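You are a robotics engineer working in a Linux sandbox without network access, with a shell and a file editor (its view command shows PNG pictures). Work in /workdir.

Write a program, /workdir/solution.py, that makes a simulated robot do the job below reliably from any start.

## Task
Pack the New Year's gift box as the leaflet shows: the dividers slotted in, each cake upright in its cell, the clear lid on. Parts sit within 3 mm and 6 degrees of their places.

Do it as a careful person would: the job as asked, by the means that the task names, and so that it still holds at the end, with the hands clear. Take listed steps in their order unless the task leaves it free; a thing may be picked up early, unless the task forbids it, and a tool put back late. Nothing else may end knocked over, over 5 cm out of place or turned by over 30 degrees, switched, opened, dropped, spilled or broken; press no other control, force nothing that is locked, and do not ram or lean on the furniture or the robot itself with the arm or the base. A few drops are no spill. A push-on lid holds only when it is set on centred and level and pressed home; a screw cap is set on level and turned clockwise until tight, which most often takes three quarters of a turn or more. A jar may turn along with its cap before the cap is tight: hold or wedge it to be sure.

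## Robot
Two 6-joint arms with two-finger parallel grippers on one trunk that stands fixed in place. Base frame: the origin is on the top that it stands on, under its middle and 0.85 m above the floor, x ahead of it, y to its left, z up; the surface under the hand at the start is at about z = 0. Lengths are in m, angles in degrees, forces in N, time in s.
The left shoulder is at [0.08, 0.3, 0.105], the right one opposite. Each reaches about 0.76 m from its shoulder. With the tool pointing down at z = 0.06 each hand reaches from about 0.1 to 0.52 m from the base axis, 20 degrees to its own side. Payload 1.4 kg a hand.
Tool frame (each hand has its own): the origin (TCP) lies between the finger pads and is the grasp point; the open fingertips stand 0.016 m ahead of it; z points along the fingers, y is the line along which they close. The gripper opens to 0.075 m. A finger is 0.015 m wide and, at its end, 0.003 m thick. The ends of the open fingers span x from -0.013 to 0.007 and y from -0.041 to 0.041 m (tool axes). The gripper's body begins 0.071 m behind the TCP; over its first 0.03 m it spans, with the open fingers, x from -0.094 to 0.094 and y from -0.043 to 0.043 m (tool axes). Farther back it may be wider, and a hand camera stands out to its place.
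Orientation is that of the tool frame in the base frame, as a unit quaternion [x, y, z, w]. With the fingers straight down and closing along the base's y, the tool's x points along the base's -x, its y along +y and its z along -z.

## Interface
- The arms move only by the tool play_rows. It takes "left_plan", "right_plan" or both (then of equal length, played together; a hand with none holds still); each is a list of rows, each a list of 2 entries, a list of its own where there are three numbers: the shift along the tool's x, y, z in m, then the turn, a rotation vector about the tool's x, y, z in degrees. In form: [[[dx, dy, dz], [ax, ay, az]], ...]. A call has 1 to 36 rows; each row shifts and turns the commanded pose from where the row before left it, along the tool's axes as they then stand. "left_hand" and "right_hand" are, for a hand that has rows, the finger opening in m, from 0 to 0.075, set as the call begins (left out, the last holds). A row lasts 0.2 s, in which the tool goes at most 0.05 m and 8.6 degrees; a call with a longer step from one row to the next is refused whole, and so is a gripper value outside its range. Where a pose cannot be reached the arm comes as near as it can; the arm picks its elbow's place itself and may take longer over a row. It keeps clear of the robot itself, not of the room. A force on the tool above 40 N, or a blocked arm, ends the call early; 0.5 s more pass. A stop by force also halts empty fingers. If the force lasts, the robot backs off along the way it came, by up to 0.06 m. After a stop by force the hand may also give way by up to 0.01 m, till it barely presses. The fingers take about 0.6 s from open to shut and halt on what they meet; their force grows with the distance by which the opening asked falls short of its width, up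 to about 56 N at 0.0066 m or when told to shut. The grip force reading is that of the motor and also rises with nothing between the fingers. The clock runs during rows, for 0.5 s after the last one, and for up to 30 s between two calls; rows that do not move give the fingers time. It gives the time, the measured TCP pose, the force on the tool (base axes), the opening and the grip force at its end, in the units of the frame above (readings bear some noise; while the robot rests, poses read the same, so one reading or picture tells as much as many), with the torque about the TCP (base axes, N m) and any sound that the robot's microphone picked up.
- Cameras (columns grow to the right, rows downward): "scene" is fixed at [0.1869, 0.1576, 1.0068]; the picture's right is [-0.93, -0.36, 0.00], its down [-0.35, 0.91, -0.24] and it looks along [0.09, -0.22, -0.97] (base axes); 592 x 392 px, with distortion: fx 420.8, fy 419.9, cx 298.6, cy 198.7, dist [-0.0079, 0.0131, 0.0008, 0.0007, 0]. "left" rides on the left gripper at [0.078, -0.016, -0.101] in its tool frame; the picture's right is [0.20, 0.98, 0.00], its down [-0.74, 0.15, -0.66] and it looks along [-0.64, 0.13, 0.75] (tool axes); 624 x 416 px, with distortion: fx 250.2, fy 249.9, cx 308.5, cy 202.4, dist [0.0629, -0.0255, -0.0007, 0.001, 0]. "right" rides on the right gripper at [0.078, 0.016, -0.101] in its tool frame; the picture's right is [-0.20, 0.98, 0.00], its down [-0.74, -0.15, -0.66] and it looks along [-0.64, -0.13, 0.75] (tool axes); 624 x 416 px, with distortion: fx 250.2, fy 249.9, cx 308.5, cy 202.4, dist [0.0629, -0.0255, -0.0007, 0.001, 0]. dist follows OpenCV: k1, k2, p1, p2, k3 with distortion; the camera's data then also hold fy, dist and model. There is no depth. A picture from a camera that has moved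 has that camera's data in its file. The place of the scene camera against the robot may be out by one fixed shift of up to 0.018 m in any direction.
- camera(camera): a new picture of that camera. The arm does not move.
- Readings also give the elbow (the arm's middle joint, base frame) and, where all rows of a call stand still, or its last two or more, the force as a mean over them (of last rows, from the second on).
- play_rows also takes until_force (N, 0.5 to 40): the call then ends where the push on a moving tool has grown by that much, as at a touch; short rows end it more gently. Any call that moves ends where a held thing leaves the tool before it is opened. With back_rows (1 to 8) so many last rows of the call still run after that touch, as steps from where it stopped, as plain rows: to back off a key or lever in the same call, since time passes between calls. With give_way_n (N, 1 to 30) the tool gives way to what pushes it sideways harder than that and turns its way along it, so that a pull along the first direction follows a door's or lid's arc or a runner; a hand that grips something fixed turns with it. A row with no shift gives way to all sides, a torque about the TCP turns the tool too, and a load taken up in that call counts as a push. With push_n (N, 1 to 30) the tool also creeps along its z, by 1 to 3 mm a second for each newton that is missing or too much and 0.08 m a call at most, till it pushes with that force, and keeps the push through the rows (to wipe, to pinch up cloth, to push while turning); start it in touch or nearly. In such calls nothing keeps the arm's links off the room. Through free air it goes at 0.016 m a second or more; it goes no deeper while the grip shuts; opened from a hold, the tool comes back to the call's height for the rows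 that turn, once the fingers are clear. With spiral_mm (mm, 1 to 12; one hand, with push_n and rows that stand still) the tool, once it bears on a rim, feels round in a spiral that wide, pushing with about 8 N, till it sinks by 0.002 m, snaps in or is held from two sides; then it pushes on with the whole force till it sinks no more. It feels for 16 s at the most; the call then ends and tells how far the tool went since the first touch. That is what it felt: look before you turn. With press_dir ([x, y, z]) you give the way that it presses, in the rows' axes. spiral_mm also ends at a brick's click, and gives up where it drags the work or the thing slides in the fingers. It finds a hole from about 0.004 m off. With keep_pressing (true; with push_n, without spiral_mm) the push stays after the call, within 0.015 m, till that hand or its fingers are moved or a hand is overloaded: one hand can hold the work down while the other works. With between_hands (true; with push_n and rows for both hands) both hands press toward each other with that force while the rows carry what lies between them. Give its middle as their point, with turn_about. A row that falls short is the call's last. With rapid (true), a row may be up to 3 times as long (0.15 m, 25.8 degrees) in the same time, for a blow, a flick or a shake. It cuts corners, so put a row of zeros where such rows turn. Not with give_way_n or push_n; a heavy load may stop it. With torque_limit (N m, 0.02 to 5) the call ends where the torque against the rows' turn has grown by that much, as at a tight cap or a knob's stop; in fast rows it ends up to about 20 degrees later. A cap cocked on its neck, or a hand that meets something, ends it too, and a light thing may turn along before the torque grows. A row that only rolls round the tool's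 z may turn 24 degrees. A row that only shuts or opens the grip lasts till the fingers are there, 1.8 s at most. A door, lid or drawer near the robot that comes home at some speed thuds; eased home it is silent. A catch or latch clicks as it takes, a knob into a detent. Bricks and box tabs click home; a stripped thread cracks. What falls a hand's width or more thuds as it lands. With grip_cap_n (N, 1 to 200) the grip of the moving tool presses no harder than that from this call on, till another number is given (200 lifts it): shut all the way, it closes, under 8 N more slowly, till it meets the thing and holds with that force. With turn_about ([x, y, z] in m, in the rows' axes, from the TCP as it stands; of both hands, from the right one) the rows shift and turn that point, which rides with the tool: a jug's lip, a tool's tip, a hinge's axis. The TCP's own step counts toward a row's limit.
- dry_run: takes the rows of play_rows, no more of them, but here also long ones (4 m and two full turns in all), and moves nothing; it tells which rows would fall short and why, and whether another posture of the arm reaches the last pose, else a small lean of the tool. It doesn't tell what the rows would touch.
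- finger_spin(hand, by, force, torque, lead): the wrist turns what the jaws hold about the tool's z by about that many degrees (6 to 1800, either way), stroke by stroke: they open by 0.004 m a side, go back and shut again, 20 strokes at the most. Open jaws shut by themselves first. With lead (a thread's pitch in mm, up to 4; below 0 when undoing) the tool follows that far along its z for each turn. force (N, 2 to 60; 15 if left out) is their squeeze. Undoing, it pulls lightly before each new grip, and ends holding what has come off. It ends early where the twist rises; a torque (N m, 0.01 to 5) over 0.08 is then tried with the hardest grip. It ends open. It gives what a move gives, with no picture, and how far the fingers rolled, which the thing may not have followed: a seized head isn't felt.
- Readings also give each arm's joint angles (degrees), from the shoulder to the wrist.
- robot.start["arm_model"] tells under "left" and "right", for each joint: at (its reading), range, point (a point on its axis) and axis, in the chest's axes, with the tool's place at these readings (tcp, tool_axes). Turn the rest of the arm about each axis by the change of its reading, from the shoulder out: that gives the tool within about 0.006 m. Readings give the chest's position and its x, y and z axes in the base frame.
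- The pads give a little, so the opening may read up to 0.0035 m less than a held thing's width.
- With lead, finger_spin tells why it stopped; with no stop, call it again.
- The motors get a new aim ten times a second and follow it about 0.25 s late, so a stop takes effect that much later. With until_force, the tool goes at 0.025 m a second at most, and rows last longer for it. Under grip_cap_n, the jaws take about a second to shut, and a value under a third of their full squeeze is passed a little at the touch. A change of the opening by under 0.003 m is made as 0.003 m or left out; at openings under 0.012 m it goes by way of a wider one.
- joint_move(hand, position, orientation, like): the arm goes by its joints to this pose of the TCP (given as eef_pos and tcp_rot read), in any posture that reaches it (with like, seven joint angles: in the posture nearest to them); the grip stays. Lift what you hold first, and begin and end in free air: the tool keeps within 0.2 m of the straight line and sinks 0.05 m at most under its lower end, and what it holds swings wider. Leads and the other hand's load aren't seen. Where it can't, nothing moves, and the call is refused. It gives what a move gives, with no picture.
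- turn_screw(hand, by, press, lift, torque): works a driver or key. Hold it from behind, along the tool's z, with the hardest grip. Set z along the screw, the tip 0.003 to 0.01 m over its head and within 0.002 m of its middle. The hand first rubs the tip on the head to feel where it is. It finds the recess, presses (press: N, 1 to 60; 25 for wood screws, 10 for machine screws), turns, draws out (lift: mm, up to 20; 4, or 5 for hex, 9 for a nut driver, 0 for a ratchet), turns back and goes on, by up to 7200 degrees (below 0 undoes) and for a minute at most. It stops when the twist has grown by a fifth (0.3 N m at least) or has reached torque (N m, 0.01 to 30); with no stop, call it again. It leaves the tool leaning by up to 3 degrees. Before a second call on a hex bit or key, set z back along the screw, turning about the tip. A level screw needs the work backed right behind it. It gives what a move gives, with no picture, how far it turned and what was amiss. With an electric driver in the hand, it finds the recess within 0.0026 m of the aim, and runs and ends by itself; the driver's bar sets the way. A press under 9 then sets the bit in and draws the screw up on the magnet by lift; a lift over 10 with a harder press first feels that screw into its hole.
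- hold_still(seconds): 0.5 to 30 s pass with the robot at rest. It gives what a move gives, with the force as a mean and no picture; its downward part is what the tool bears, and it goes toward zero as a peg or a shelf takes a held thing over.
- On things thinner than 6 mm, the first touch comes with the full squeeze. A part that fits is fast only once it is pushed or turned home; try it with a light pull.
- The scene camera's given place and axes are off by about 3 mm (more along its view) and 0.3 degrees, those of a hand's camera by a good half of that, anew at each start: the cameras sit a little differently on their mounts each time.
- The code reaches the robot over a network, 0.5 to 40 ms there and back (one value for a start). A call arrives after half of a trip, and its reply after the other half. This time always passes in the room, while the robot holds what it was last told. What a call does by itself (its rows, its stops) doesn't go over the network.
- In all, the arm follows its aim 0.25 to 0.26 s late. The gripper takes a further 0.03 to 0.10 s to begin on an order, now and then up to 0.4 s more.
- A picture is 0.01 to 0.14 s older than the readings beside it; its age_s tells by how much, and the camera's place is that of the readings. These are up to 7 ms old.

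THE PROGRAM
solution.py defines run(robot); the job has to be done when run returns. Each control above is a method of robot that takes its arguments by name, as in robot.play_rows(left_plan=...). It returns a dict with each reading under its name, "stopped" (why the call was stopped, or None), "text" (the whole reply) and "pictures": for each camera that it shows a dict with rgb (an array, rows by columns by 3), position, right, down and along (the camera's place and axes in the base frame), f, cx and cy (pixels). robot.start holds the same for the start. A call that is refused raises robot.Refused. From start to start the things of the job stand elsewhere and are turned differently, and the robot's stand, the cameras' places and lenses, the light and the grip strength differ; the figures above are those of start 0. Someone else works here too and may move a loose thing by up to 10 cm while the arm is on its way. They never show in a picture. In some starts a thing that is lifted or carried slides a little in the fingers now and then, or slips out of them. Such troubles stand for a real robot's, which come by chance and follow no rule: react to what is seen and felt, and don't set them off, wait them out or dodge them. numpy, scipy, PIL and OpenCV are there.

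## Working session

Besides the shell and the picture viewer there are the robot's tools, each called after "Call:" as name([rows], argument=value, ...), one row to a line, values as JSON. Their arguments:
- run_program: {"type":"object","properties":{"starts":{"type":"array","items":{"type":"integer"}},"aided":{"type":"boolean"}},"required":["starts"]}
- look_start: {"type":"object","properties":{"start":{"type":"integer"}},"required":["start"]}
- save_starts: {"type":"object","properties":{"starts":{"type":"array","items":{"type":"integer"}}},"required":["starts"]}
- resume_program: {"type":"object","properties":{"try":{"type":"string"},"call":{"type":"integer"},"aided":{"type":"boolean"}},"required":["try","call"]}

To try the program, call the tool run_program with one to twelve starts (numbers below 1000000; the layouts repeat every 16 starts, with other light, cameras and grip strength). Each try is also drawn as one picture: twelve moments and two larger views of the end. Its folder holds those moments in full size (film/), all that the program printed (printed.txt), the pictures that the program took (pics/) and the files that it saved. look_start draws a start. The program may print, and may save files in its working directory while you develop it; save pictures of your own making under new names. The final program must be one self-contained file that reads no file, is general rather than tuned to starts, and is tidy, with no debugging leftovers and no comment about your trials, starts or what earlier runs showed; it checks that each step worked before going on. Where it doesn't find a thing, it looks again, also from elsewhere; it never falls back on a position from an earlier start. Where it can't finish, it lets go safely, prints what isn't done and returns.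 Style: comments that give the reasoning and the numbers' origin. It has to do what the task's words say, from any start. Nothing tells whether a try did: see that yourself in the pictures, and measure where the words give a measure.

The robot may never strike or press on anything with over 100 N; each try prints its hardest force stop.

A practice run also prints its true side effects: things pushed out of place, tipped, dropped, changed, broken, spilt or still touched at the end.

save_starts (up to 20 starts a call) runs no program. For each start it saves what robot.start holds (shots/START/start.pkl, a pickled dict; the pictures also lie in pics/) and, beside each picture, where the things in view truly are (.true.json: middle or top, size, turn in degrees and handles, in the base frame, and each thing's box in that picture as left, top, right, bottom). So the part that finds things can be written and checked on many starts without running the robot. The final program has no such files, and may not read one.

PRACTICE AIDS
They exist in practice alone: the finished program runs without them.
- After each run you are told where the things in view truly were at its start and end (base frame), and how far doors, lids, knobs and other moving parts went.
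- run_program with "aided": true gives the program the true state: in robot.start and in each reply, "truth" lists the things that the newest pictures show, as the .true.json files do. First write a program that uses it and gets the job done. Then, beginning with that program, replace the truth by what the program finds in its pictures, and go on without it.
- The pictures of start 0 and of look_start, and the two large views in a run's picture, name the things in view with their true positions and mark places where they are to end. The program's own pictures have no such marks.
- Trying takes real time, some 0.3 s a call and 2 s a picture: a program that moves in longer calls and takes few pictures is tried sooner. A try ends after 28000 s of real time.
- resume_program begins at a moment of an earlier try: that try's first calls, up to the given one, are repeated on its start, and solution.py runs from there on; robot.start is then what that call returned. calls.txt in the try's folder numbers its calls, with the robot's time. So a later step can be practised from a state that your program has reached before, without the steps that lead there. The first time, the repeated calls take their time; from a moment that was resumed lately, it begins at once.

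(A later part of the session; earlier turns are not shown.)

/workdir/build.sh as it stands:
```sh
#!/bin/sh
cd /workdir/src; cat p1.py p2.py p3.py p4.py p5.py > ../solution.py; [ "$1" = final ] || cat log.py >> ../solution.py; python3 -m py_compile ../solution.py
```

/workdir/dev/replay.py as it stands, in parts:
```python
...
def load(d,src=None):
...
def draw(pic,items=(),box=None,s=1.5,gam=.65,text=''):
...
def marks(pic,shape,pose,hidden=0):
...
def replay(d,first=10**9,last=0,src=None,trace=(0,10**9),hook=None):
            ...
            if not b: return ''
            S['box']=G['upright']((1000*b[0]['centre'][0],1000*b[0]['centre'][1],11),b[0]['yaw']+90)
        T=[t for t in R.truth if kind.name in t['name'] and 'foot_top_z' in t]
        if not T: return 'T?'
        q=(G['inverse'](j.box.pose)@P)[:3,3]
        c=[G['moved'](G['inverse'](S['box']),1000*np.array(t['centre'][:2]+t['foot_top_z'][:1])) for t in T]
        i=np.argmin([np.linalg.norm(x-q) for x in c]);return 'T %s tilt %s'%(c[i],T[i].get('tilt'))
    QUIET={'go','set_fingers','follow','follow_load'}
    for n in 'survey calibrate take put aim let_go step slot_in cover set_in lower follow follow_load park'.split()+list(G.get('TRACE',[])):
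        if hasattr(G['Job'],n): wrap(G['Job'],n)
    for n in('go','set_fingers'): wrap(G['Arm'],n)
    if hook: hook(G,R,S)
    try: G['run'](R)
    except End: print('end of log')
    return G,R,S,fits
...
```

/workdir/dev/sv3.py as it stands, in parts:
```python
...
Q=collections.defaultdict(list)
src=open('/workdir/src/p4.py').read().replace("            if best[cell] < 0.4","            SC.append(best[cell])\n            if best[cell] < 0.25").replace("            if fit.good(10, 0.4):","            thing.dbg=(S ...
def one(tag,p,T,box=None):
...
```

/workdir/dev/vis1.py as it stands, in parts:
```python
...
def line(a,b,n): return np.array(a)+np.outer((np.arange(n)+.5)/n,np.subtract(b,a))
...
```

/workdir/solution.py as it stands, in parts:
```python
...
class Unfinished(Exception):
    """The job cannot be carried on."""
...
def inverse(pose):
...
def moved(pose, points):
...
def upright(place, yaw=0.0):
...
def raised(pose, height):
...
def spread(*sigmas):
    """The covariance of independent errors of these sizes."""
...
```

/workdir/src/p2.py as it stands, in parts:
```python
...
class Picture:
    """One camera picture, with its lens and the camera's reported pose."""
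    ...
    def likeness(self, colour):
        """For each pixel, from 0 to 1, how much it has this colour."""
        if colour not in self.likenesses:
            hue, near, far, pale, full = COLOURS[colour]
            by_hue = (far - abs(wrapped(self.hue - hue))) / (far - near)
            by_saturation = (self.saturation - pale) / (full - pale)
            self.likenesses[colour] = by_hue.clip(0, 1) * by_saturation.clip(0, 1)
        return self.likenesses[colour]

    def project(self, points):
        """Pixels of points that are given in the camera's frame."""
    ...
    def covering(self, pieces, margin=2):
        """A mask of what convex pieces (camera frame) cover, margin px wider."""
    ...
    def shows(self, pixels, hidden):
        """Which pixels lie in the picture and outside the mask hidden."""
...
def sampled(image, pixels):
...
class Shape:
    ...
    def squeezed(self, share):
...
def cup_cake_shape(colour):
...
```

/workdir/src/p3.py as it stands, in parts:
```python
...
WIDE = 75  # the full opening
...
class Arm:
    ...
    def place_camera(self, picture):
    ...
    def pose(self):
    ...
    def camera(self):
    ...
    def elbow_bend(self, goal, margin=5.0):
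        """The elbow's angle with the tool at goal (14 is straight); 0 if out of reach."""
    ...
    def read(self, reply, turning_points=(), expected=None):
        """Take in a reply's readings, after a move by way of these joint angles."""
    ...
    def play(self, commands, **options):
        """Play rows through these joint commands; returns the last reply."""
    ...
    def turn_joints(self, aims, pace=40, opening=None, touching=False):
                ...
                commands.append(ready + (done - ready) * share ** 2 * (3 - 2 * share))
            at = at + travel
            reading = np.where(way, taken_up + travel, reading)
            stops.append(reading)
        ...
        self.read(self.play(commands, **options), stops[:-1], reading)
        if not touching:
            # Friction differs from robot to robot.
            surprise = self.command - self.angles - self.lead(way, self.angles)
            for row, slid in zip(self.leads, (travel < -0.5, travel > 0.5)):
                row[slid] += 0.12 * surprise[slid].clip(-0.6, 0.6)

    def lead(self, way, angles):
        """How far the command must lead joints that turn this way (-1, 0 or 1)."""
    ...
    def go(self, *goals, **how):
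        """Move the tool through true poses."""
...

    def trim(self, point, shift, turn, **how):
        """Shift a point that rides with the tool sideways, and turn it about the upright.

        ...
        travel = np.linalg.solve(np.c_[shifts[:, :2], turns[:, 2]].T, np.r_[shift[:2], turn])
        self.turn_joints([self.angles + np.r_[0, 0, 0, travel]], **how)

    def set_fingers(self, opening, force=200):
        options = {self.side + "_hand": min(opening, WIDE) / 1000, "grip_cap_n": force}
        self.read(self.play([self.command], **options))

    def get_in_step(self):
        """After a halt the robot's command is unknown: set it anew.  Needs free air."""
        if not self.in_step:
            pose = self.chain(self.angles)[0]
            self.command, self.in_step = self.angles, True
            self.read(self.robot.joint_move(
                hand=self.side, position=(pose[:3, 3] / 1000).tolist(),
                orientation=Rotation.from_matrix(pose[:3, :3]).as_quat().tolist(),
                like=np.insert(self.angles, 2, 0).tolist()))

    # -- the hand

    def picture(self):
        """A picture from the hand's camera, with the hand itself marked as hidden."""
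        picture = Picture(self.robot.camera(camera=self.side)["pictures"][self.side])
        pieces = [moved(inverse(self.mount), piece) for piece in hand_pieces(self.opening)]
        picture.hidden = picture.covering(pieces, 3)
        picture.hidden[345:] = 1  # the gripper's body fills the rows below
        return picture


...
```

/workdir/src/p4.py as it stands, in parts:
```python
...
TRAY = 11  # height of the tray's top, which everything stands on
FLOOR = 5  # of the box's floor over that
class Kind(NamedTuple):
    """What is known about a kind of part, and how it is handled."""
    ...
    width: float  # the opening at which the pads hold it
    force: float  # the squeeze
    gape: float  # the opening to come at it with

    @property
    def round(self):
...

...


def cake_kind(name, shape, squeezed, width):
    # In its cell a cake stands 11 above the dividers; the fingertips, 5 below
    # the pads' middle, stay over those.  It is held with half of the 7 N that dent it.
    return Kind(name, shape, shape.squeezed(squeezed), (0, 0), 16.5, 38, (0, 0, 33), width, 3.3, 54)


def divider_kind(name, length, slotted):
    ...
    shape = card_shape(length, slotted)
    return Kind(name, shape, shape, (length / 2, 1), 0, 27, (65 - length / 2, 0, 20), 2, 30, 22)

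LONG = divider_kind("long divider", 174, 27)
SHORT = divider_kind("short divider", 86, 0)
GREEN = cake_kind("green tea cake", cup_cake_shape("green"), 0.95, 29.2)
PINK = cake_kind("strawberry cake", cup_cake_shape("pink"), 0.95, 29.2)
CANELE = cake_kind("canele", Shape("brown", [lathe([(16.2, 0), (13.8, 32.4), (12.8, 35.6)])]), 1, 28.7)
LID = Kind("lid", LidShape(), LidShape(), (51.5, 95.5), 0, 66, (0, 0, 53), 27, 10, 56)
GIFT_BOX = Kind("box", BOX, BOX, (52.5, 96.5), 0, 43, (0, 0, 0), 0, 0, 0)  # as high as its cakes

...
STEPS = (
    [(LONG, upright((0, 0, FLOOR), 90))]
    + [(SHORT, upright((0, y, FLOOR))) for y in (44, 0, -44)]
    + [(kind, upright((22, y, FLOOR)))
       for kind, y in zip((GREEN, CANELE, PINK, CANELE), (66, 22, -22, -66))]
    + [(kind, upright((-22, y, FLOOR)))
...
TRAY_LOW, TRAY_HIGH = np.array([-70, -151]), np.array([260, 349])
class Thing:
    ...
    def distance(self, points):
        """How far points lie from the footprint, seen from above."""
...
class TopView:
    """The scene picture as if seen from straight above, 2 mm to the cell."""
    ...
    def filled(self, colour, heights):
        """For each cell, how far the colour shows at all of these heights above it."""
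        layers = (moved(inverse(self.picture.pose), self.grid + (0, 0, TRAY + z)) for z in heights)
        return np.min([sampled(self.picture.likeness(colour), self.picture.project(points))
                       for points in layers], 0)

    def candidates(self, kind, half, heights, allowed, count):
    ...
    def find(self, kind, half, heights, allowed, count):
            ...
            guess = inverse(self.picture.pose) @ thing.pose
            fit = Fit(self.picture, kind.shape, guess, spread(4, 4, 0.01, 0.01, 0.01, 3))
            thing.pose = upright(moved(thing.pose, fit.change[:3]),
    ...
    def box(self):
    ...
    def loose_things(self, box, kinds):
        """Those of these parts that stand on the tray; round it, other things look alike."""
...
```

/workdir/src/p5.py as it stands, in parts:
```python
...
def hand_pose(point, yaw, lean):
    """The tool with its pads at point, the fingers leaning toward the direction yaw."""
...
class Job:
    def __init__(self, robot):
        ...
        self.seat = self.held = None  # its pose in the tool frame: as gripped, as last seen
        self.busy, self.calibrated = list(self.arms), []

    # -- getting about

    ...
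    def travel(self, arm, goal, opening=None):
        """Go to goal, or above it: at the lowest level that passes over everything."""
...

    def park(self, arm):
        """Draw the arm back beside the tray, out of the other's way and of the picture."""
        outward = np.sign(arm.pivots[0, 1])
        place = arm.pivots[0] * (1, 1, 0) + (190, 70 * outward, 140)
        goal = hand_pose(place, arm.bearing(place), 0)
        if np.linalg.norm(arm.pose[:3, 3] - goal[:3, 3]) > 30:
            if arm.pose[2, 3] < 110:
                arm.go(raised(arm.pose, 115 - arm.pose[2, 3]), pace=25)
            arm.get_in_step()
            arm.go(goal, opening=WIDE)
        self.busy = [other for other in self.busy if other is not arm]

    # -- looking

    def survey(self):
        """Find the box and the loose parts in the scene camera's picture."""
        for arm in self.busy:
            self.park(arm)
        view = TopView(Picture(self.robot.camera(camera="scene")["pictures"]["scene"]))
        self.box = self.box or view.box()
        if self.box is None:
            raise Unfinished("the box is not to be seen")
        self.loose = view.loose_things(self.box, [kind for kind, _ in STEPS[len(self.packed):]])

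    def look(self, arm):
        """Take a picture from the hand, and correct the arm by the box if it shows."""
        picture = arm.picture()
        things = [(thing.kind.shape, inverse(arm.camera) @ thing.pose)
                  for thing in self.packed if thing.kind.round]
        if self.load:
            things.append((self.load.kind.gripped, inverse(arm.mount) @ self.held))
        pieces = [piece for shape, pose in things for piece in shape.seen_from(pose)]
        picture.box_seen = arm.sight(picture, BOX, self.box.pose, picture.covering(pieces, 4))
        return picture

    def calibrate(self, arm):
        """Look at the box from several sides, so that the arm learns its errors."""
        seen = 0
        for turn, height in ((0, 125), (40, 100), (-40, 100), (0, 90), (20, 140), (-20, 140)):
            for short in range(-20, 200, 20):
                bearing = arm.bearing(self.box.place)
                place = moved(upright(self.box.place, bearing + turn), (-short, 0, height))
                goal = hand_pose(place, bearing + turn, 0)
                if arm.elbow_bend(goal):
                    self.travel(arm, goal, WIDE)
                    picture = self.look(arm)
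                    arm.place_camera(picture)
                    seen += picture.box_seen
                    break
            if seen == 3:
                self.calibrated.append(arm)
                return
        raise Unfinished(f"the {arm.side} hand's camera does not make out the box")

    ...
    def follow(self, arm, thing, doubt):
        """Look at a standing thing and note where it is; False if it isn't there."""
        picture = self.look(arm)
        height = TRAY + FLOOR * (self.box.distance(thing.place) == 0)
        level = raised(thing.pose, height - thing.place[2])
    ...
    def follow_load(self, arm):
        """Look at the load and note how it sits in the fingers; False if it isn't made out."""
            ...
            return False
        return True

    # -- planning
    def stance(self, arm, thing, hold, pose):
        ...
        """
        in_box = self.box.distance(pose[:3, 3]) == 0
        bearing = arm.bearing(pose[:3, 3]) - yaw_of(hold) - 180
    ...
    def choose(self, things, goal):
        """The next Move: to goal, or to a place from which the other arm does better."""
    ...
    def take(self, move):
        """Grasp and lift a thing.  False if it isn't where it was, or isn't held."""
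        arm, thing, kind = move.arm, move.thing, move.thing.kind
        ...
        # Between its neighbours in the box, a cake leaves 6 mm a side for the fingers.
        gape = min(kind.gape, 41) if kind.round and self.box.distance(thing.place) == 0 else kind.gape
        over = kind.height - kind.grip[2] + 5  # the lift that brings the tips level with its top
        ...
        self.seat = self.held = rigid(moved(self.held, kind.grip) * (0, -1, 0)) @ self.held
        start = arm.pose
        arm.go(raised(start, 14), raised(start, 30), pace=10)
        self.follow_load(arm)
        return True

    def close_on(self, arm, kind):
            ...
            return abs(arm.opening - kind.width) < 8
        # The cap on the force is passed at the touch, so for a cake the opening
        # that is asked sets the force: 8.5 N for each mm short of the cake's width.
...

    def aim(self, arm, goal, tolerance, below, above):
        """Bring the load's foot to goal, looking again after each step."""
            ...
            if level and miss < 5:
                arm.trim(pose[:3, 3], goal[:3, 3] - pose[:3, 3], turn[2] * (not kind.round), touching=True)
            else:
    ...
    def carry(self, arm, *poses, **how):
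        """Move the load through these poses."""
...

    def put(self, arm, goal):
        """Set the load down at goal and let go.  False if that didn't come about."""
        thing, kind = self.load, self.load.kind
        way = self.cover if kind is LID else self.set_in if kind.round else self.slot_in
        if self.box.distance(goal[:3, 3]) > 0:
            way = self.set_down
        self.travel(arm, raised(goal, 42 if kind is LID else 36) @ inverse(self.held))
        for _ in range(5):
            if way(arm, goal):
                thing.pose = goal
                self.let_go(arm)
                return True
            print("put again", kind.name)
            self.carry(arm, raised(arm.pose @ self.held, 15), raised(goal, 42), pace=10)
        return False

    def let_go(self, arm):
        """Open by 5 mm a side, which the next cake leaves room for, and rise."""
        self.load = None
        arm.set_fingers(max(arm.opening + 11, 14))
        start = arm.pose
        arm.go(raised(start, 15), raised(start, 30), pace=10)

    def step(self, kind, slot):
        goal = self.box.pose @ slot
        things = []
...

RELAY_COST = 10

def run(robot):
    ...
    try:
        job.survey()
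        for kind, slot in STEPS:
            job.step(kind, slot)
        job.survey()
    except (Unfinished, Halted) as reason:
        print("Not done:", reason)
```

View /workdir/v/a.png

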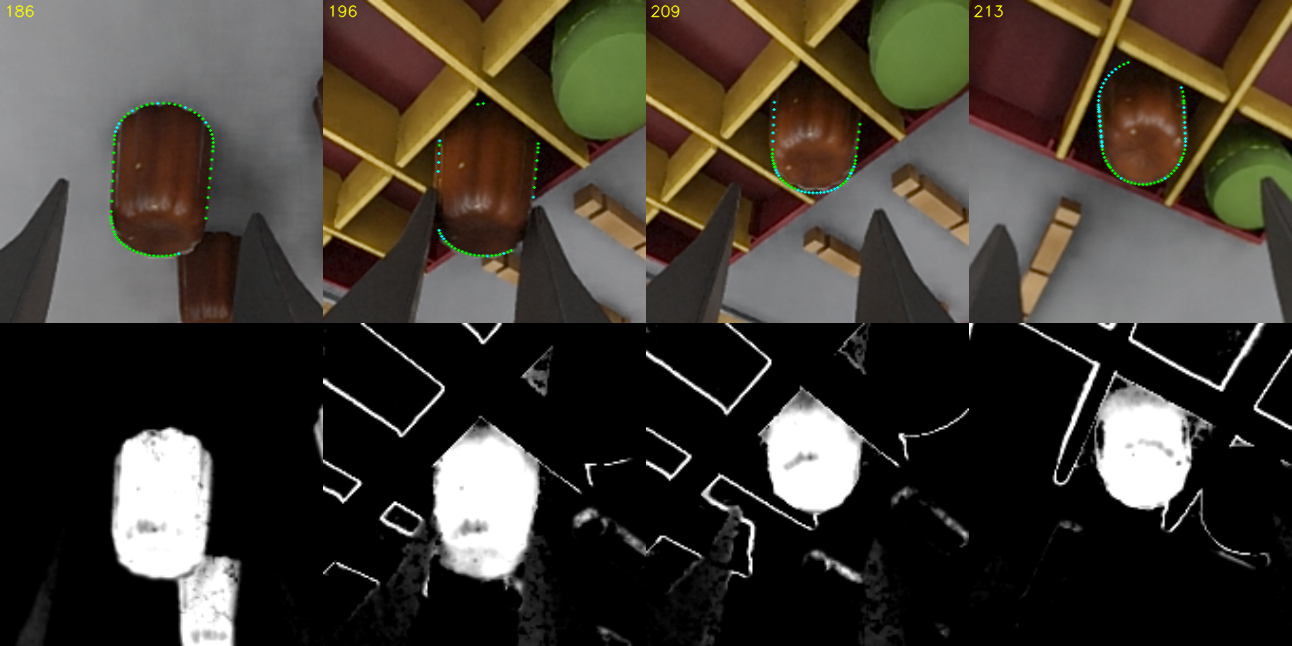

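```bash
cd /workdir && BOX="(200,20,420,260)" python3 - <<'E' >/dev/null
import sys;sys.path.insert(0,'dev')
from lk import *
out=[]
def hook(G,R,S):
    R.log=R.log[:126];f=G['Job'].let_go
    def w(s,arm): out.append(R.n);f(s,arm);out.append(R.n+1)
    G['Job'].let_go=w
G,R,S,fits=replay('/workdir/runs/011_start8',0,126,None,(0,-1),hook)
o={n:(p,s,f,h) for n,p,s,f,h in fits if n in out[:2]+out[-2:] and getattr(s,'colour','')=='gold'};B=(190,0,420,270)
A=[draw(p,marks(p,s,f.pose,h),B,1.7,text='%d %d/%d'%(n,f.met,f.due)) for n,(p,s,f,h) in o.items()]
cv2.imwrite('/workdir/v/a.png',np.hstack(A))
E
```

```text
(no output)
```

View /workdir/v/a.png

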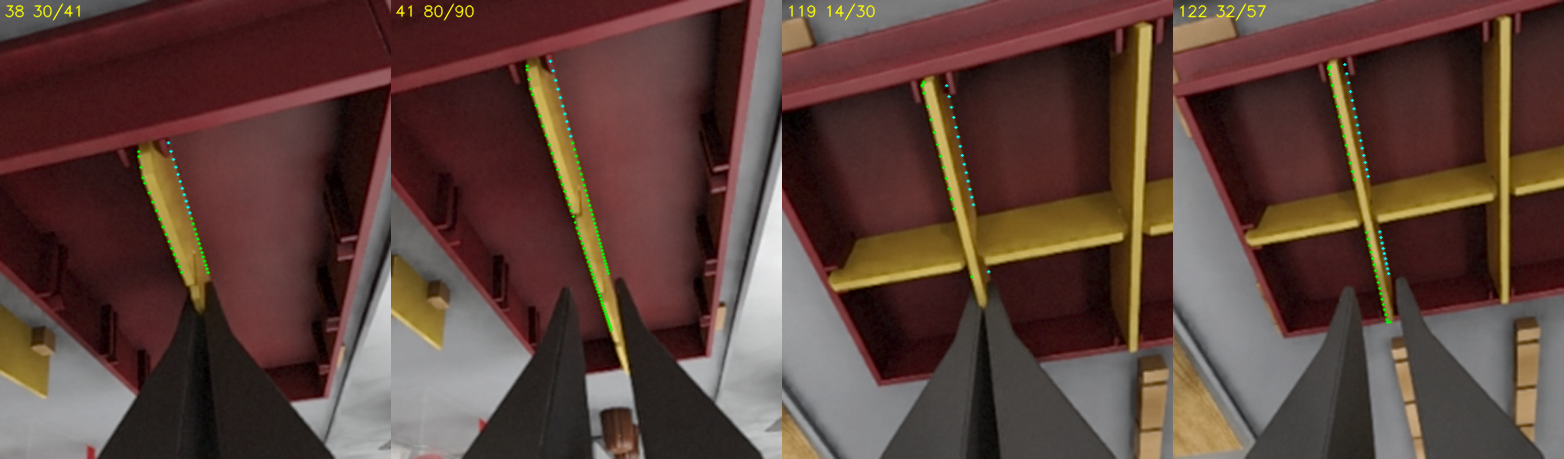

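```bash
cd /workdir && python3 - <<'E'
def sub(f,a,b,n=1):
    s=open(f).read();assert a in s,(f,a);open(f,'w').write(s.replace(a,b,n))
p='src/p2.py'
sub(p,'''            self.likenesses[colour] = by_hue.clip(0, 1) * by_saturation.clip(0, 1)
''','''            likeness = by_hue.clip(0, 1) * by_saturation.clip(0, 1)
            if colour == "brown":
                # Where gold borders on red, their mix makes a thin brown line.
                likeness = cv2.morphologyEx(likeness, cv2.MORPH_OPEN, np.ones((3, 3)))
            self.likenesses[colour] = likeness
''')
p='src/p3.py'
sub(p,'''            # Friction differs from robot to robot.
            surprise = self.command - self.angles - self.lead(way, self.angles)
            for row, slid in zip(self.leads, (travel < -0.5, travel > 0.5)):
                row[slid] += 0.12 * surprise[slid].clip(-0.6, 0.6)
''','''            # Friction differs from robot to robot; a joint that stuck needs more at once.
            surprise = self.command - self.angles - self.lead(way, self.angles)
            stuck = (surprise * way > 0.7 * abs(travel)) & (abs(travel) > 0.2)
            gain = np.where(stuck, 0.5, 0.12 * (abs(travel) > 0.5))
            self.leads += (way == [[-1], [1]]) * gain * surprise.clip(-0.6, 0.6)
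''')
sub(p,'''    def set_fingers(self, opening, force=200):
        options = {self.side + "_hand": min(opening, WIDE) / 1000, "grip_cap_n": force}
        self.read(self.play([self.command], **options))
''','''    def set_fingers(self, opening, force=200):
        options = {self.side + "_hand": min(opening, WIDE) / 1000, "grip_cap_n": force}
        try:
            self.read(self.play([self.command], **options))
        except Halted:
            pass  # a soft cake that yields is taken for a lost one; the squeeze will tell

    def pinch(self, opening):
        """Close the fingers to an opening and no farther.

        Their aim never changes by under 3, so a long stroke may end 1.5 beyond
        its goal; one of 3 to 4.5 cannot.
        """
        for _ in range(5):
            self.set_fingers(opening + 3.6)
            if 2.8 < self.opening - opening < 4.4:
                break
            self.set_fingers(opening + 8)
        self.set_fingers(opening)
''')
sub(p,'''    def trim(self, point, shift, turn, **how):''','''    def trim(self, point, shift, turn):''')
sub(p,'''np.r_[0, 0, 0, travel]], **how)''','''np.r_[0, 0, 0, travel]])''')
sub(p,'''        picture.hidden[345:] = 1  # the gripper's body fills the rows below
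''','''        picture.hidden[345:] = 1  # the gripper's body fills the rows below
        picture.pose = self.camera
''')
p='src/p4.py'
sub(p,'''    force: float  # the squeeze
''','''    force: float  # the squeeze
    give: float  # by how much the opening shrinks for each N of that
''')
sub(p,"def cake_kind(name, shape, squeezed, width):","def cake_kind(name, shape, give):")
sub(p,'''It is held with half of the 7 N that dent it.
    return Kind(name, shape, shape.squeezed(squeezed), (0, 0), 16.5, 38, (0, 0, 33), width, 3.3, 54)''','''It is held with 3 N; 7 N would dent it.
    gripped = shape.squeezed(1 - 3 * (give - 0.18) / 30)
    return Kind(name, shape, gripped, (0, 0), 16.5, 38, (0, 0, 33), 29.1, 3, give, 54)''')
sub(p,"2, 30, 22)","2, 30, 0, 22)")
sub(p,'''cup_cake_shape("green"), 0.95, 29.2)''','''cup_cake_shape("green"), 0.7)''')
sub(p,'''cup_cake_shape("pink"), 0.95, 29.2)''','''cup_cake_shape("pink"), 0.7)''')
sub(p,"), 1, 28.7)","), 0.18)")
sub(p,"27, 10, 56)","27, 10, 0, 56)")
sub(p,"(0, 0, 0), 0, 0, 0)  #","(0, 0, 0), 0, 0, 0, 0)  #")
sub(p,'''        layers = (moved(inverse(self.picture.pose), self.grid + (0, 0, TRAY + z)) for z in heights)
        return np.min([sampled(self.picture.likeness(colour), self.picture.project(points))
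                       for points in layers], 0)
''','''        picture, layers = self.picture, []
        for height in heights:
            pixels = picture.project(moved(inverse(picture.pose), self.grid + (0, 0, TRAY + height)))
            shown = picture.shows(pixels.reshape(-1, 2), picture.hidden).reshape(pixels.shape[:2])
            layers.append(sampled(picture.likeness(colour), pixels) * shown)
        return np.min(layers, 0)
''')
sub(p,"spread(4, 4, 0.01, 0.01, 0.01, 3))","spread(4, 4, 0.01, 0.01, 0.01, 3))")
p='src/p5.py'
sub(p,'''        self.busy, self.calibrated = list(self.arms), []
''','''        self.busy, self.calibrated = list(self.arms), []
        self.swung = False  # whether the parked arms must swing out of the picture
''')
s=open(p).read()
a=s.index('    def park(self, arm)');b=s.index('    def look(self, arm)')
s=s[:a]+'''    def park(self, arm):
        """Draw the arm back beside the tray, out of the other's way and of the picture."""
        outward, foot = np.sign(arm.pivots[0, 1]), arm.pivots[0] * (1, 1, 0)
        # Folded, it stays over its own foot.  If the scene camera stands behind
        # it, it also has to swing out and stretch, to take its elbow out of the view.
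        stops = [(20, 200)] + [(70, 300)] * (self.swung and outward * self.eye[1] > 0)
        goals = [upright(foot, outward * turn) @ hand_pose((reach, 0, 140), 0, 0) for turn, reach in stops]
        if np.linalg.norm(arm.pose[:3, 3] - goals[-1][:3, 3]) > 30:
            if arm.pose[2, 3] < 110:
                arm.go(raised(arm.pose, 115 - arm.pose[2, 3]), pace=25)
            arm.get_in_step()
            arm.go(*goals, opening=WIDE)
        self.busy = [other for other in self.busy if other is not arm]

    # -- looking

    def in_box(self, pose):
        return self.box.distance(pose[:3, 3]) == 0

    def overviews(self):
        """Pictures of the whole tray: from the scene camera, then from each hand."""
        for self.swung in (self.swung, True):
            for arm in self.arms:
                self.park(arm)
            yield Picture(self.robot.camera(camera="scene")["pictures"]["scene"])
        for arm in self.arms if self.box else ():
            middle = moved(self.box.pose, np.r_[(TRAY_LOW + TRAY_HIGH) / 2, 0])
            turned = upright(arm.pivots[0] * (1, 1, 0), arm.bearing(middle))
            self.calibrate(arm)
            self.travel(arm, turned @ hand_pose((330, 0, 190), 0, 25), WIDE)
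            yield self.look(arm)

    def survey(self, kind):
        """Find the loose parts: all of them if possible, and at least one of this kind."""
        astray = [thing for thing in self.loose if self.in_box(thing.pose) and thing not in self.packed]
        due = [kind for kind, _ in STEPS[len(self.packed):]]
        for number, picture in enumerate(self.overviews()):
            view = TopView(picture)
            if not self.calibrated:
                self.box = view.box() or self.box
            if self.box is None:
                continue
            found = astray + view.loose_things(self.box, due)
            # A hand sees only a part of the tray.
            self.loose = found + [thing for thing in self.loose if number > 1 and thing.kind is not kind
                                  and not any(other.distance(thing.place) < 15 for other in found)]
            if len(self.loose) >= len(due) or number and any(thing.kind is kind for thing in found):
                return
        raise Unfinished(f"no {kind.name} is to be seen" if self.box else "the box is not to be seen")

'''+s[b:]
s=s.replace('''        self.swung = False''','''        self.eye = Picture(robot.start["pictures"]["scene"]).pose[:3, 3]
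        self.swung = False''')
s=s.replace('''        seen = 0
        for turn, height in ((0, 125), (40, 100), (-40, 100), (0, 90), (20, 140), (-20, 140)):
            for short in range(-20, 200, 20):
                bearing = arm.bearing(self.box.place)
                place = moved(upright(self.box.place, bearing + turn), (-short, 0, height))
                goal = hand_pose(place, bearing + turn, 0)
                if arm.elbow_bend(goal):
                    self.travel(arm, goal, WIDE)
                    picture = self.look(arm)
                    arm.place_camera(picture)
                    seen += picture.box_seen
                    break
            if seen == 3:
                self.calibrated.append(arm)
                return
        raise''','''        seen, bearing = 0, arm.bearing(self.box.place)
        for turn, height in ((0, 125), (40, 100), (-40, 100), (0, 90), (20, 140), (-20, 140)):
            if arm in self.calibrated:
                return
            # From afar the hand leans, or it would neither reach the box nor see it.
            for short, lean in ((-20, 0), (0, 0), (20, 0), (20, 12), (20, 24), (50, 24), (80, 32), (120, 40)):
                place = moved(upright(self.box.place, bearing + turn), (-short, 0, height))
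                goal = hand_pose(place, bearing + turn, lean)
                if arm.elbow_bend(goal) > 40:
                    self.travel(arm, goal, WIDE)
                    picture = self.look(arm)
                    arm.place_camera(picture)
                    seen += picture.box_seen
                    break
            if seen == 3:
                self.calibrated.append(arm)
        if arm not in self.calibrated:
            raise''')
s=s.replace("height = TRAY + FLOOR * (self.box.distance(thing.place) == 0)","height = TRAY + self.in_box(thing.pose) * (7 if thing.kind is LID else FLOOR)")
s=s.replace("in_box = self.box.distance(pose[:3, 3]) == 0","in_box = self.in_box(pose)")
s=s.replace("kind.round and self.box.distance(thing.place) == 0","kind.round and self.in_box(thing.pose)")
s=s.replace("if self.box.distance(goal[:3, 3]) > 0:","if not self.in_box(goal):")
s=s.replace('''        start = arm.pose
        arm.go(raised(start, 14), raised(start, 30), pace=10)
        self.follow_load(arm)
        return True
''','''        return True
''').replace('"""Grasp and lift a thing.','"""Grasp a thing.')
a=s.index('        # The cap on the force is passed');b=s.index('    def aim(self')
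s=s[:a]+'''        # The cap on the force is passed by far at the touch, so a cake is
        # pinched instead, a little deeper each time, until the force is there.
        opening = kind.width
        for _ in range(6):
            arm.pinch(opening)
            if arm.squeeze > 0.65 * kind.force:
                return arm.opening < 36
            opening = min(opening, arm.opening) - kind.give * (kind.force - arm.squeeze)
        return False

'''+s[b:]
s=s.replace("turn[2] * (not kind.round), touching=True)","turn[2] * (not kind.round))")
a=s.index('    def put(self');b=s.index('    def let_go')
s=s[:a]+'''    def put(self, arm, goal):
        """Lift the load and set it down at goal.  False if it was lost, or wouldn't go in."""
        kind = self.load.kind
        way = self.cover if kind is LID else self.set_in if kind.round else self.slot_in
        if not self.in_box(goal):
            way = self.set_down
        for attempt in range(6):
            if attempt: print("put again", kind.name)
            try:
                start = arm.pose @ self.held
                top = max(TRAY + 30, start[2, 3] + 10, (goal[2, 3] + 42) * self.in_box(start))
                self.carry(arm, raised(start, (top - start[2, 3]) / 2), raised(start, top - start[2, 3]),
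                           pace=10, touching=True)
                self.follow_load(arm)
                self.travel(arm, raised(goal, 42 if kind is LID else 36) @ inverse(self.held))
                if way(arm, goal):
                    self.load.pose = goal
                    return True
            except Halted as reason:
                print("halted", kind.name, str(reason)[:75], arm.opening, arm.squeeze)
                if arm.squeeze < 0.6 or not self.follow_load(arm):
                    return False
        raise Unfinished(f"the {kind.name} does not go into its place")

'''+s[b:]
a=s.index('    def step(self');b=s.index('RELAY_COST = 10')
s=s[:a]+'''    def sits(self, arm, thing, goal):
        """Whether a thing that was just let go is seen at goal."""
        misses = [np.zeros(2)]
        for lift in (0, 35):
            if lift:
                arm.go(raised(arm.pose, lift), pace=20)
            if self.follow(arm, thing, 1.5):
                misses.append((thing.place - goal[:3, 3])[:2])
                if np.linalg.norm(misses[-1]) < 2:
                    break
        print(thing.kind.name, *[m.round(1) for m in misses[1:]])
        return np.linalg.norm(np.mean(misses, 0)) < 2

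    def step(self, kind, slot):
        goal = self.box.pose @ slot
        for attempt in range(8):
            if attempt or self.packed:
                self.survey(kind)
            things = [thing for thing in self.loose if thing.kind is kind]
            move = self.choose([thing for thing in things if self.in_box(thing.pose)] or things, goal)
            if move is None:
                raise Unfinished(f"no arm can bring a {kind.name} to its place")
            self.calibrate(move.arm)
            try:
                done = self.take(move) and self.put(move.arm, move.goal)
            except Halted as reason:
                print("halted in take", kind.name, reason)
                done = False
            if not done:
                print("failed", kind.name, bool(self.load))
            self.let_go(move.arm)
            if done and self.in_box(move.goal) and self.sits(move.arm, move.thing, goal):
                self.packed.append(move.thing)
                return
        raise Unfinished(f"a {kind.name} could not be packed")


'''+s[b:]
s=s.replace('''        job.survey()
        for kind, slot in STEPS:
            job.step(kind, slot)
        job.survey()
''','''        job.survey(LONG)
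        for kind, slot in STEPS:
            job.step(kind, slot)
        for arm in job.arms:
            job.park(arm)
''')
open(p,'w').write(s)
sub('dev/replay.py',"set_in lower","set_in sits lower")
E
./build.sh; python3 dev/replay.py 011_start7 0 3 2>&1 | tail -3; SRC=solution.py python3 dev/replay.py 011_start0 28 40 2>&1 | tail -12 | cut -c1-140
```

```text
none seen long divider
none seen long divider
Not done: a long divider could not be packed
DIVERGED 4 camera play_rows
end of log
```

```bash
cd /workdir && python3 - <<'E'
def sub(f,a,b,n=1):
    s=open(f).read();assert a in s,(f,a);open(f,'w').write(s.replace(a,b,n))
sub('src/p3.py',"        picture.pose = self.camera\n","")
sub('src/p5.py',"picture.covering(pieces, 4))\n","picture.covering(pieces, 4))\n        picture.pose = arm.camera\n")
E
./build.sh
```

```text
(no output)
```

Call:
run_program(starts=[7,0,8,19], aided=true)

```text
start 7: the program ran to its end; ended at 5 s after 3 calls; force stops 0; side effects: none; picture: runs/014_start7/film.png
truly, at the start (base frame, m): long divider middle [0.447, -0.179, 0.025], turned -98.0 degrees; short divider middle [0.416, -0.175, 0.025], turned -98.0 degrees; short divider middle [0.384, -0.17, 0.025], turned -98.0 degrees; short divider middle [0.352, -0.166, 0.025], turned -98.0 degrees; green tea cake middle [0.272, 0.123, 0.03], turned -8.0 degrees; canele middle [0.408, 0.169, 0.03], turned -8.0 degrees; strawberry cake middle [0.492, -0.22, 0.03], turned -8.0 degrees; canele middle [0.344, 0.177, 0.03], turned -8.0 degrees; canele middle [0.399, 0.106, 0.03], turned -8.0 degrees; strawberry cake middle [0.281, 0.186, 0.03], turned -8.0 degrees; canele middle [0.336, 0.115, 0.03], turned -8.0 degrees; green tea cake middle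 [0.503, -0.141, 0.03], turned -8.0 degrees; gift box lid middle [0.501, 0.056, 0.044], turned -98.0 degrees; shop scale tare button middle [0.439, 0.301, 0.064], slid to -0.0 (shut 0.0, open 0.002); rusk pouch middle [0.313, -0.363, 0.011], turned -100.0 degrees; shop scale middle [0.59, 0.342, 0.21], turned -98.0 degrees
truly, at the end (base frame, m): long divider middle [0.447, -0.179, 0.025], turned -98.0 degrees; short divider middle [0.416, -0.175, 0.025], turned -98.0 degrees; short divider middle [0.384, -0.17, 0.025], turned -98.0 degrees; short divider middle [0.352, -0.166, 0.025], turned -98.0 degrees; green tea cake middle [0.272, 0.123, 0.03], turned -8.0 degrees; canele middle [0.408, 0.169, 0.03], turned -8.0 degrees; strawberry cake middle [0.492, -0.22, 0.03], turned -8.0 degrees; canele middle [0.344, 0.177, 0.03], turned -8.0 degrees; canele middle [0.399, 0.106, 0.03], turned -8.0 degrees; strawberry cake middle [0.281, 0.186, 0.03], turned -8.0 degrees; canele middle [0.336, 0.115, 0.03], turned -8.0 degrees; green tea cake middle [0.503, -0.141, 0.03], turned -8.0 degrees; gift box lid middle [0.501, 0.056, 0.044], turned -98.0 degrees; rusk pouch middle [0.313, -0.363, 0.011], turned -100.0 degrees; rusk pouch middle [0.297, -0.476, 0.011], turned -95.0 degrees; shop scale tare button middle [0.439, 0.301, 0.064], slid to -0.0 (shut 0.0, open 0.002)
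truly, parts that move: shop scale tare button slides from 0 (shut) to 2 (open) mm: -0 at the start, -0 to -0 on the way, -0 at the end
Traceback (most recent call last):
  File "solution.py", line 1395, in run
    try: _run(_Rec(robot))
         ~~~~^^^^^^^^^^^^^
  File "solution.py", line 1370, in run
    job.survey(LONG)
    ~~~~~~~~~~^^^^^^
  File "solution.py", line 1020, in survey
    for number, picture in enumerate(self.overviews()):
                           ~~~~~~~~~^^^^^^^^^^^^^^^^^^
  File "solution.py", line 1007, in overviews
    self.park(arm)
    ~~~~~~~~~^^^^^
  File "solution.py", line 989, in park
    stops = [(20, 200)] + [(70, 300)] * (self.swung and outward * self.eye[1] > 0)
                          ~~~~~~~~~~~~^~~~~~~~~~~~~~~~~~~~~~~~~~~~~~~~~~~~~~~~~~~~
TypeError: can't multiply sequence by non-int of type 'numpy.bool'

start 0: the program ran to its end; ended at 373 s after 293 calls; force stops 0; side effects: none; picture: runs/014_start0/film.png
truly, at the start (base frame, m): long divider middle [0.434, -0.23, 0.025], turned -101.0 degrees; short divider middle [0.403, -0.224, 0.025], turned -101.0 degrees; short divider middle [0.371, -0.218, 0.025], turned -101.0 degrees; short divider middle [0.34, -0.211, 0.025], turned -101.0 degrees; green tea cake middle [0.278, 0.082, 0.03], turned -11.0 degrees; canele middle [0.416, 0.119, 0.03], turned -11.0 degrees; strawberry cake middle [0.476, -0.274, 0.03], turned -11.0 degrees; canele middle [0.353, 0.132, 0.03], turned -11.0 degrees; canele middle [0.404, 0.057, 0.03], turned -11.0 degrees; strawberry cake middle [0.29, 0.144, 0.03], turned -11.0 degrees; canele middle [0.341, 0.07, 0.03], turned -11.0 degrees; green tea cake middle [0.492, -0.196, 0.03], turned -11.0 degrees;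 gift box lid middle [0.503, 0.001, 0.044], turned -101.0 degrees; shop scale tare button middle [0.456, 0.25, 0.064], slid to -0.0 (shut 0.0, open 0.002); rusk pouch middle [0.288, -0.405, 0.011], turned -103.0 degrees; gift box middle [0.261, -0.18, 0.025], turned -101.0 degrees
truly, at the end (base frame, m): long divider middle [0.262, -0.181, 0.032], turned -103.0 degrees; short divider middle [0.253, -0.224, 0.032], turned 167.0 degrees; short divider middle [0.262, -0.181, 0.032], turned 167.0 degrees; short divider middle [0.272, -0.138, 0.032], turned 167.0 degrees; green tea cake middle [0.296, -0.122, 0.038], turned -38.0 degrees; canele middle [0.416, 0.119, 0.03], turned -11.0 degrees; strawberry cake middle [0.274, -0.206, 0.039], turned 6.0 degrees; canele middle [0.256, -0.114, 0.037], turned -50.0 degrees; canele middle [0.267, -0.25, 0.039], turned -46.0 degrees; strawberry cake middle [0.29, 0.144, 0.03], turned -11.0 degrees; canele middle [0.286, -0.164, 0.039], turned -36.0 degrees; green tea cake middle [0.492, -0.196, 0.03], turned -11.0 degrees; gift box lid middle [0.503, 0.001, 0.044], turned -101.0 degrees; rusk pouch middle [0.288, -0.405, 0.011], turned -103.0 degrees; rusk pouch middle [0.266, -0.518, 0.011], turned -98.0 degrees; gift box middle [0.262, -0.181, 0.027], turned -103.0 degrees
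truly, parts that move: shop scale tare button slides from 0 (shut) to 2 (open) mm: -0 at the start, -0 to -0 on the way, -0 at the end
long divider [ 0.5 -0.3]
short divider [-0.  -0.8]
short divider [ 0.2 -0.5]
short divider [-0.2 -0.5]
green tea cake [-0.5 -0.7]
canele [-0.4  0.4]
strawberry cake [-3.4  1.5]
canele [-0.5 -0.1]
halted canele stopped in row 1 (left hand): the held thing left the tool; the commanded p 28.6 1.4
failed canele True
Traceback (most recent call last):
  File "solution.py", line 1395, in run
    try: _run(_Rec(robot))
         ~~~~^^^^^^^^^^^^^
  File "solution.py", line 1372, in run
    job.step(kind, slot)
    ~~~~~~~~^^^^^^^^^^^^
  File "solution.py", line 1344, in step
    self.survey(kind)
    ~~~~~~~~~~~^^^^^^
  File "solution.py", line 1020, in survey
    for number, picture in enumerate(self.overviews()):
                           ~~~~~~~~~^^^^^^^^^^^^^^^^^^
  File "solution.py", line 1007, in overviews
    self.park(arm)
    ~~~~~~~~~^^^^^
  File "solution.py", line 989, in park
    stops = [(20, 200)] + [(70, 300)] * (self.swung and outward * self.eye[1] > 0)
                          ~~~~~~~~~~~~^~~~~~~~~~~~~~~~~~~~~~~~~~~~~~~~~~~~~~~~~~~~
TypeError: can't multiply sequence by non-int of type 'numpy.bool'

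start 8: the program ran to its end; ended at 486 s after 436 calls; force stops 0; side effects: gb cake2 is still touched; picture: runs/014_start8/film.png
truly, at the start (base frame, m): long divider middle [0.48, -0.06, 0.025], turned -83.0 degrees; short divider middle [0.448, -0.064, 0.025], turned -83.0 degrees; short divider middle [0.417, -0.068, 0.025], turned -83.0 degrees; short divider middle [0.385, -0.072, 0.025], turned -83.0 degrees; green tea cake middle [0.234, 0.188, 0.03], turned 7.0 degrees; canele middle [0.354, 0.266, 0.03], turned 7.0 degrees; strawberry cake middle [0.534, -0.089, 0.03], turned 7.0 degrees; canele middle [0.29, 0.258, 0.03], turned 7.0 degrees; canele middle [0.361, 0.203, 0.03], turned 7.0 degrees; strawberry cake middle [0.226, 0.25, 0.03], turned 7.0 degrees; canele middle [0.298, 0.196, 0.03], turned 7.0 degrees; green tea cake middle [0.524, -0.009, 0.03], turned 7.0 degrees; gift box lid middle [0.473, 0.181, 0.044], turned -83.0 degrees; rusk pouch middle [0.396, -0.272, 0.011], turned -85.0 degrees; shop scale tare button middle [0.35, 0.403, 0.064], slid to -0.0 (shut 0.0, open 0.002); rusk pouch middle [0.41, -0.386, 0.011], turned -80.0 degrees
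truly, at the end (base frame, m): long divider middle [0.299, -0.068, 0.03], turned -83.0 degrees; short divider middle [0.304, -0.112, 0.03], turned 7.0 degrees; short divider middle [0.299, -0.069, 0.03], turned -173.0 degrees; short divider middle [0.293, -0.025, 0.03], turned -173.0 degrees; green tea cake middle [0.313, 0.001, 0.035], turned -8.0 degrees; canele middle [0.354, 0.266, 0.03], turned 7.0 degrees; strawberry cake middle [0.321, -0.086, 0.066], turned 25.0 degrees; canele middle [0.29, 0.258, 0.03], turned 7.0 degrees; canele middle [0.361, 0.203, 0.03], turned 7.0 degrees; strawberry cake middle [0.226, 0.25, 0.03], turned 7.0 degrees; canele middle [0.317, -0.043, 0.035], turned -22.0 degrees; green tea cake middle [0.524, -0.009, 0.03], turned 7.0 degrees; gift box lid middle [0.473, 0.181, 0.044], turned -83.0 degrees; gift box middle [0.299, -0.068, 0.025], turned -83.0 degrees; gift packing tray middle [0.383, 0.044, 0.011], turned -83.0 degrees; rusk pouch middle [0.396, -0.272, 0.011], turned -85.0 degrees
truly, parts that move: shop scale tare button slides from 0 (shut) to 2 (open) mm: -0 at the start, -0 to -0 on the way, -0 at the end
long divider [ 0.2 -0.3]
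short divider [-0.2 -0.9]
short divider [-0.2 -0.6]
short divider [ 0.1 -0.7]
green tea cake [0.5 0.4]
canele [ 0.5 -0.7]
strawberry cake [-3.6 -4.8] [-4.2 -5.3]
strawberry cake [-4.6 -3.7] [-4.7 -3.7]
put again strawberry cake
put again strawberry cake
put again strawberry cake
put again strawberry cake
put again strawberry cake
Not done: the strawberry cake does not go into its place

start 19: the program ran to its end; ended at 498 s after 360 calls; force stops 0; side effects: none; picture: runs/014_start19/film.png
truly, at the start (base frame, m): long divider middle [0.449, -0.171, 0.025], turned -95.0 degrees; short divider middle [0.417, -0.168, 0.025], turned -95.0 degrees; short divider middle [0.385, -0.165, 0.025], turned -95.0 degrees; short divider middle [0.353, -0.163, 0.025], turned -95.0 degrees; green tea cake middle [0.259, 0.123, 0.03], turned -5.0 degrees; canele middle [0.392, 0.174, 0.03], turned -5.0 degrees; strawberry cake middle [0.495, -0.21, 0.03], turned -5.0 degrees; canele middle [0.328, 0.18, 0.03], turned -5.0 degrees; canele middle [0.387, 0.111, 0.03], turned -5.0 degrees; strawberry cake middle [0.265, 0.185, 0.03], turned -5.0 degrees; canele middle [0.323, 0.117, 0.03], turned -5.0 degrees; green tea cake middle [0.502, -0.13, 0.03], turned -5.0 degrees; gift box lid middle [0.491, 0.066, 0.044], turned -95.0 degrees; shop scale tare button middle [0.417, 0.309, 0.064], slid to -0.0 (shut 0.0, open 0.002); rusk pouch middle [0.323, -0.361, 0.011], turned -97.0 degrees; shop scale middle [0.565, 0.356, 0.21], turned -95.0 degrees
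truly, at the end (base frame, m): long divider middle [0.271, -0.141, 0.03], turned -95.0 degrees; short divider middle [0.266, -0.185, 0.03], turned 175.0 degrees; short divider middle [0.27, -0.141, 0.03], turned 175.0 degrees; short divider middle [0.274, -0.098, 0.03], turned 175.0 degrees; green tea cake middle [0.297, -0.077, 0.035], turned -28.0 degrees; canele middle [0.392, 0.174, 0.03], turned -5.0 degrees; strawberry cake middle [0.289, -0.166, 0.035], turned 13.0 degrees; canele middle [0.256, -0.077, 0.035], turned -46.0 degrees; canele middle [0.289, -0.208, 0.035], turned -36.0 degrees; strawberry cake middle [0.265, 0.185, 0.03], turned -5.0 degrees; canele middle [0.293, -0.121, 0.035], turned -28.0 degrees; green tea cake middle [0.502, -0.13, 0.03], turned -5.0 degrees; gift box lid middle [0.491, 0.066, 0.044], turned -95.0 degrees; gift box middle [0.27, -0.141, 0.025], turned -95.0 degrees; gift packing tray middle [0.375, -0.049, 0.011], turned -95.0 degrees; shop scale tare button middle [0.417, 0.309, 0.064], slid to -0.0 (shut 0.0, open 0.002)
truly, parts that move: shop scale tare button slides from 0 (shut) to 2 (open) mm: -0 at the start, -0 to -0 on the way, -0 at the end
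long divider [0.8 0.3]
short divider [ 0.4 -0.8]
short divider [-0.3 -0.6]
short divider [ 0.1 -0.3]
green tea cake [-0.5 -0. ]
canele [-1.  1.]
strawberry cake [-0.5 -0.9]
canele [2.3 0.6]
canele [ 1.9 -4. ]
failed canele False
failed canele False
failed canele False
failed canele False
failed canele False
failed canele False
failed canele False
Not done: a canele could not be packed
```

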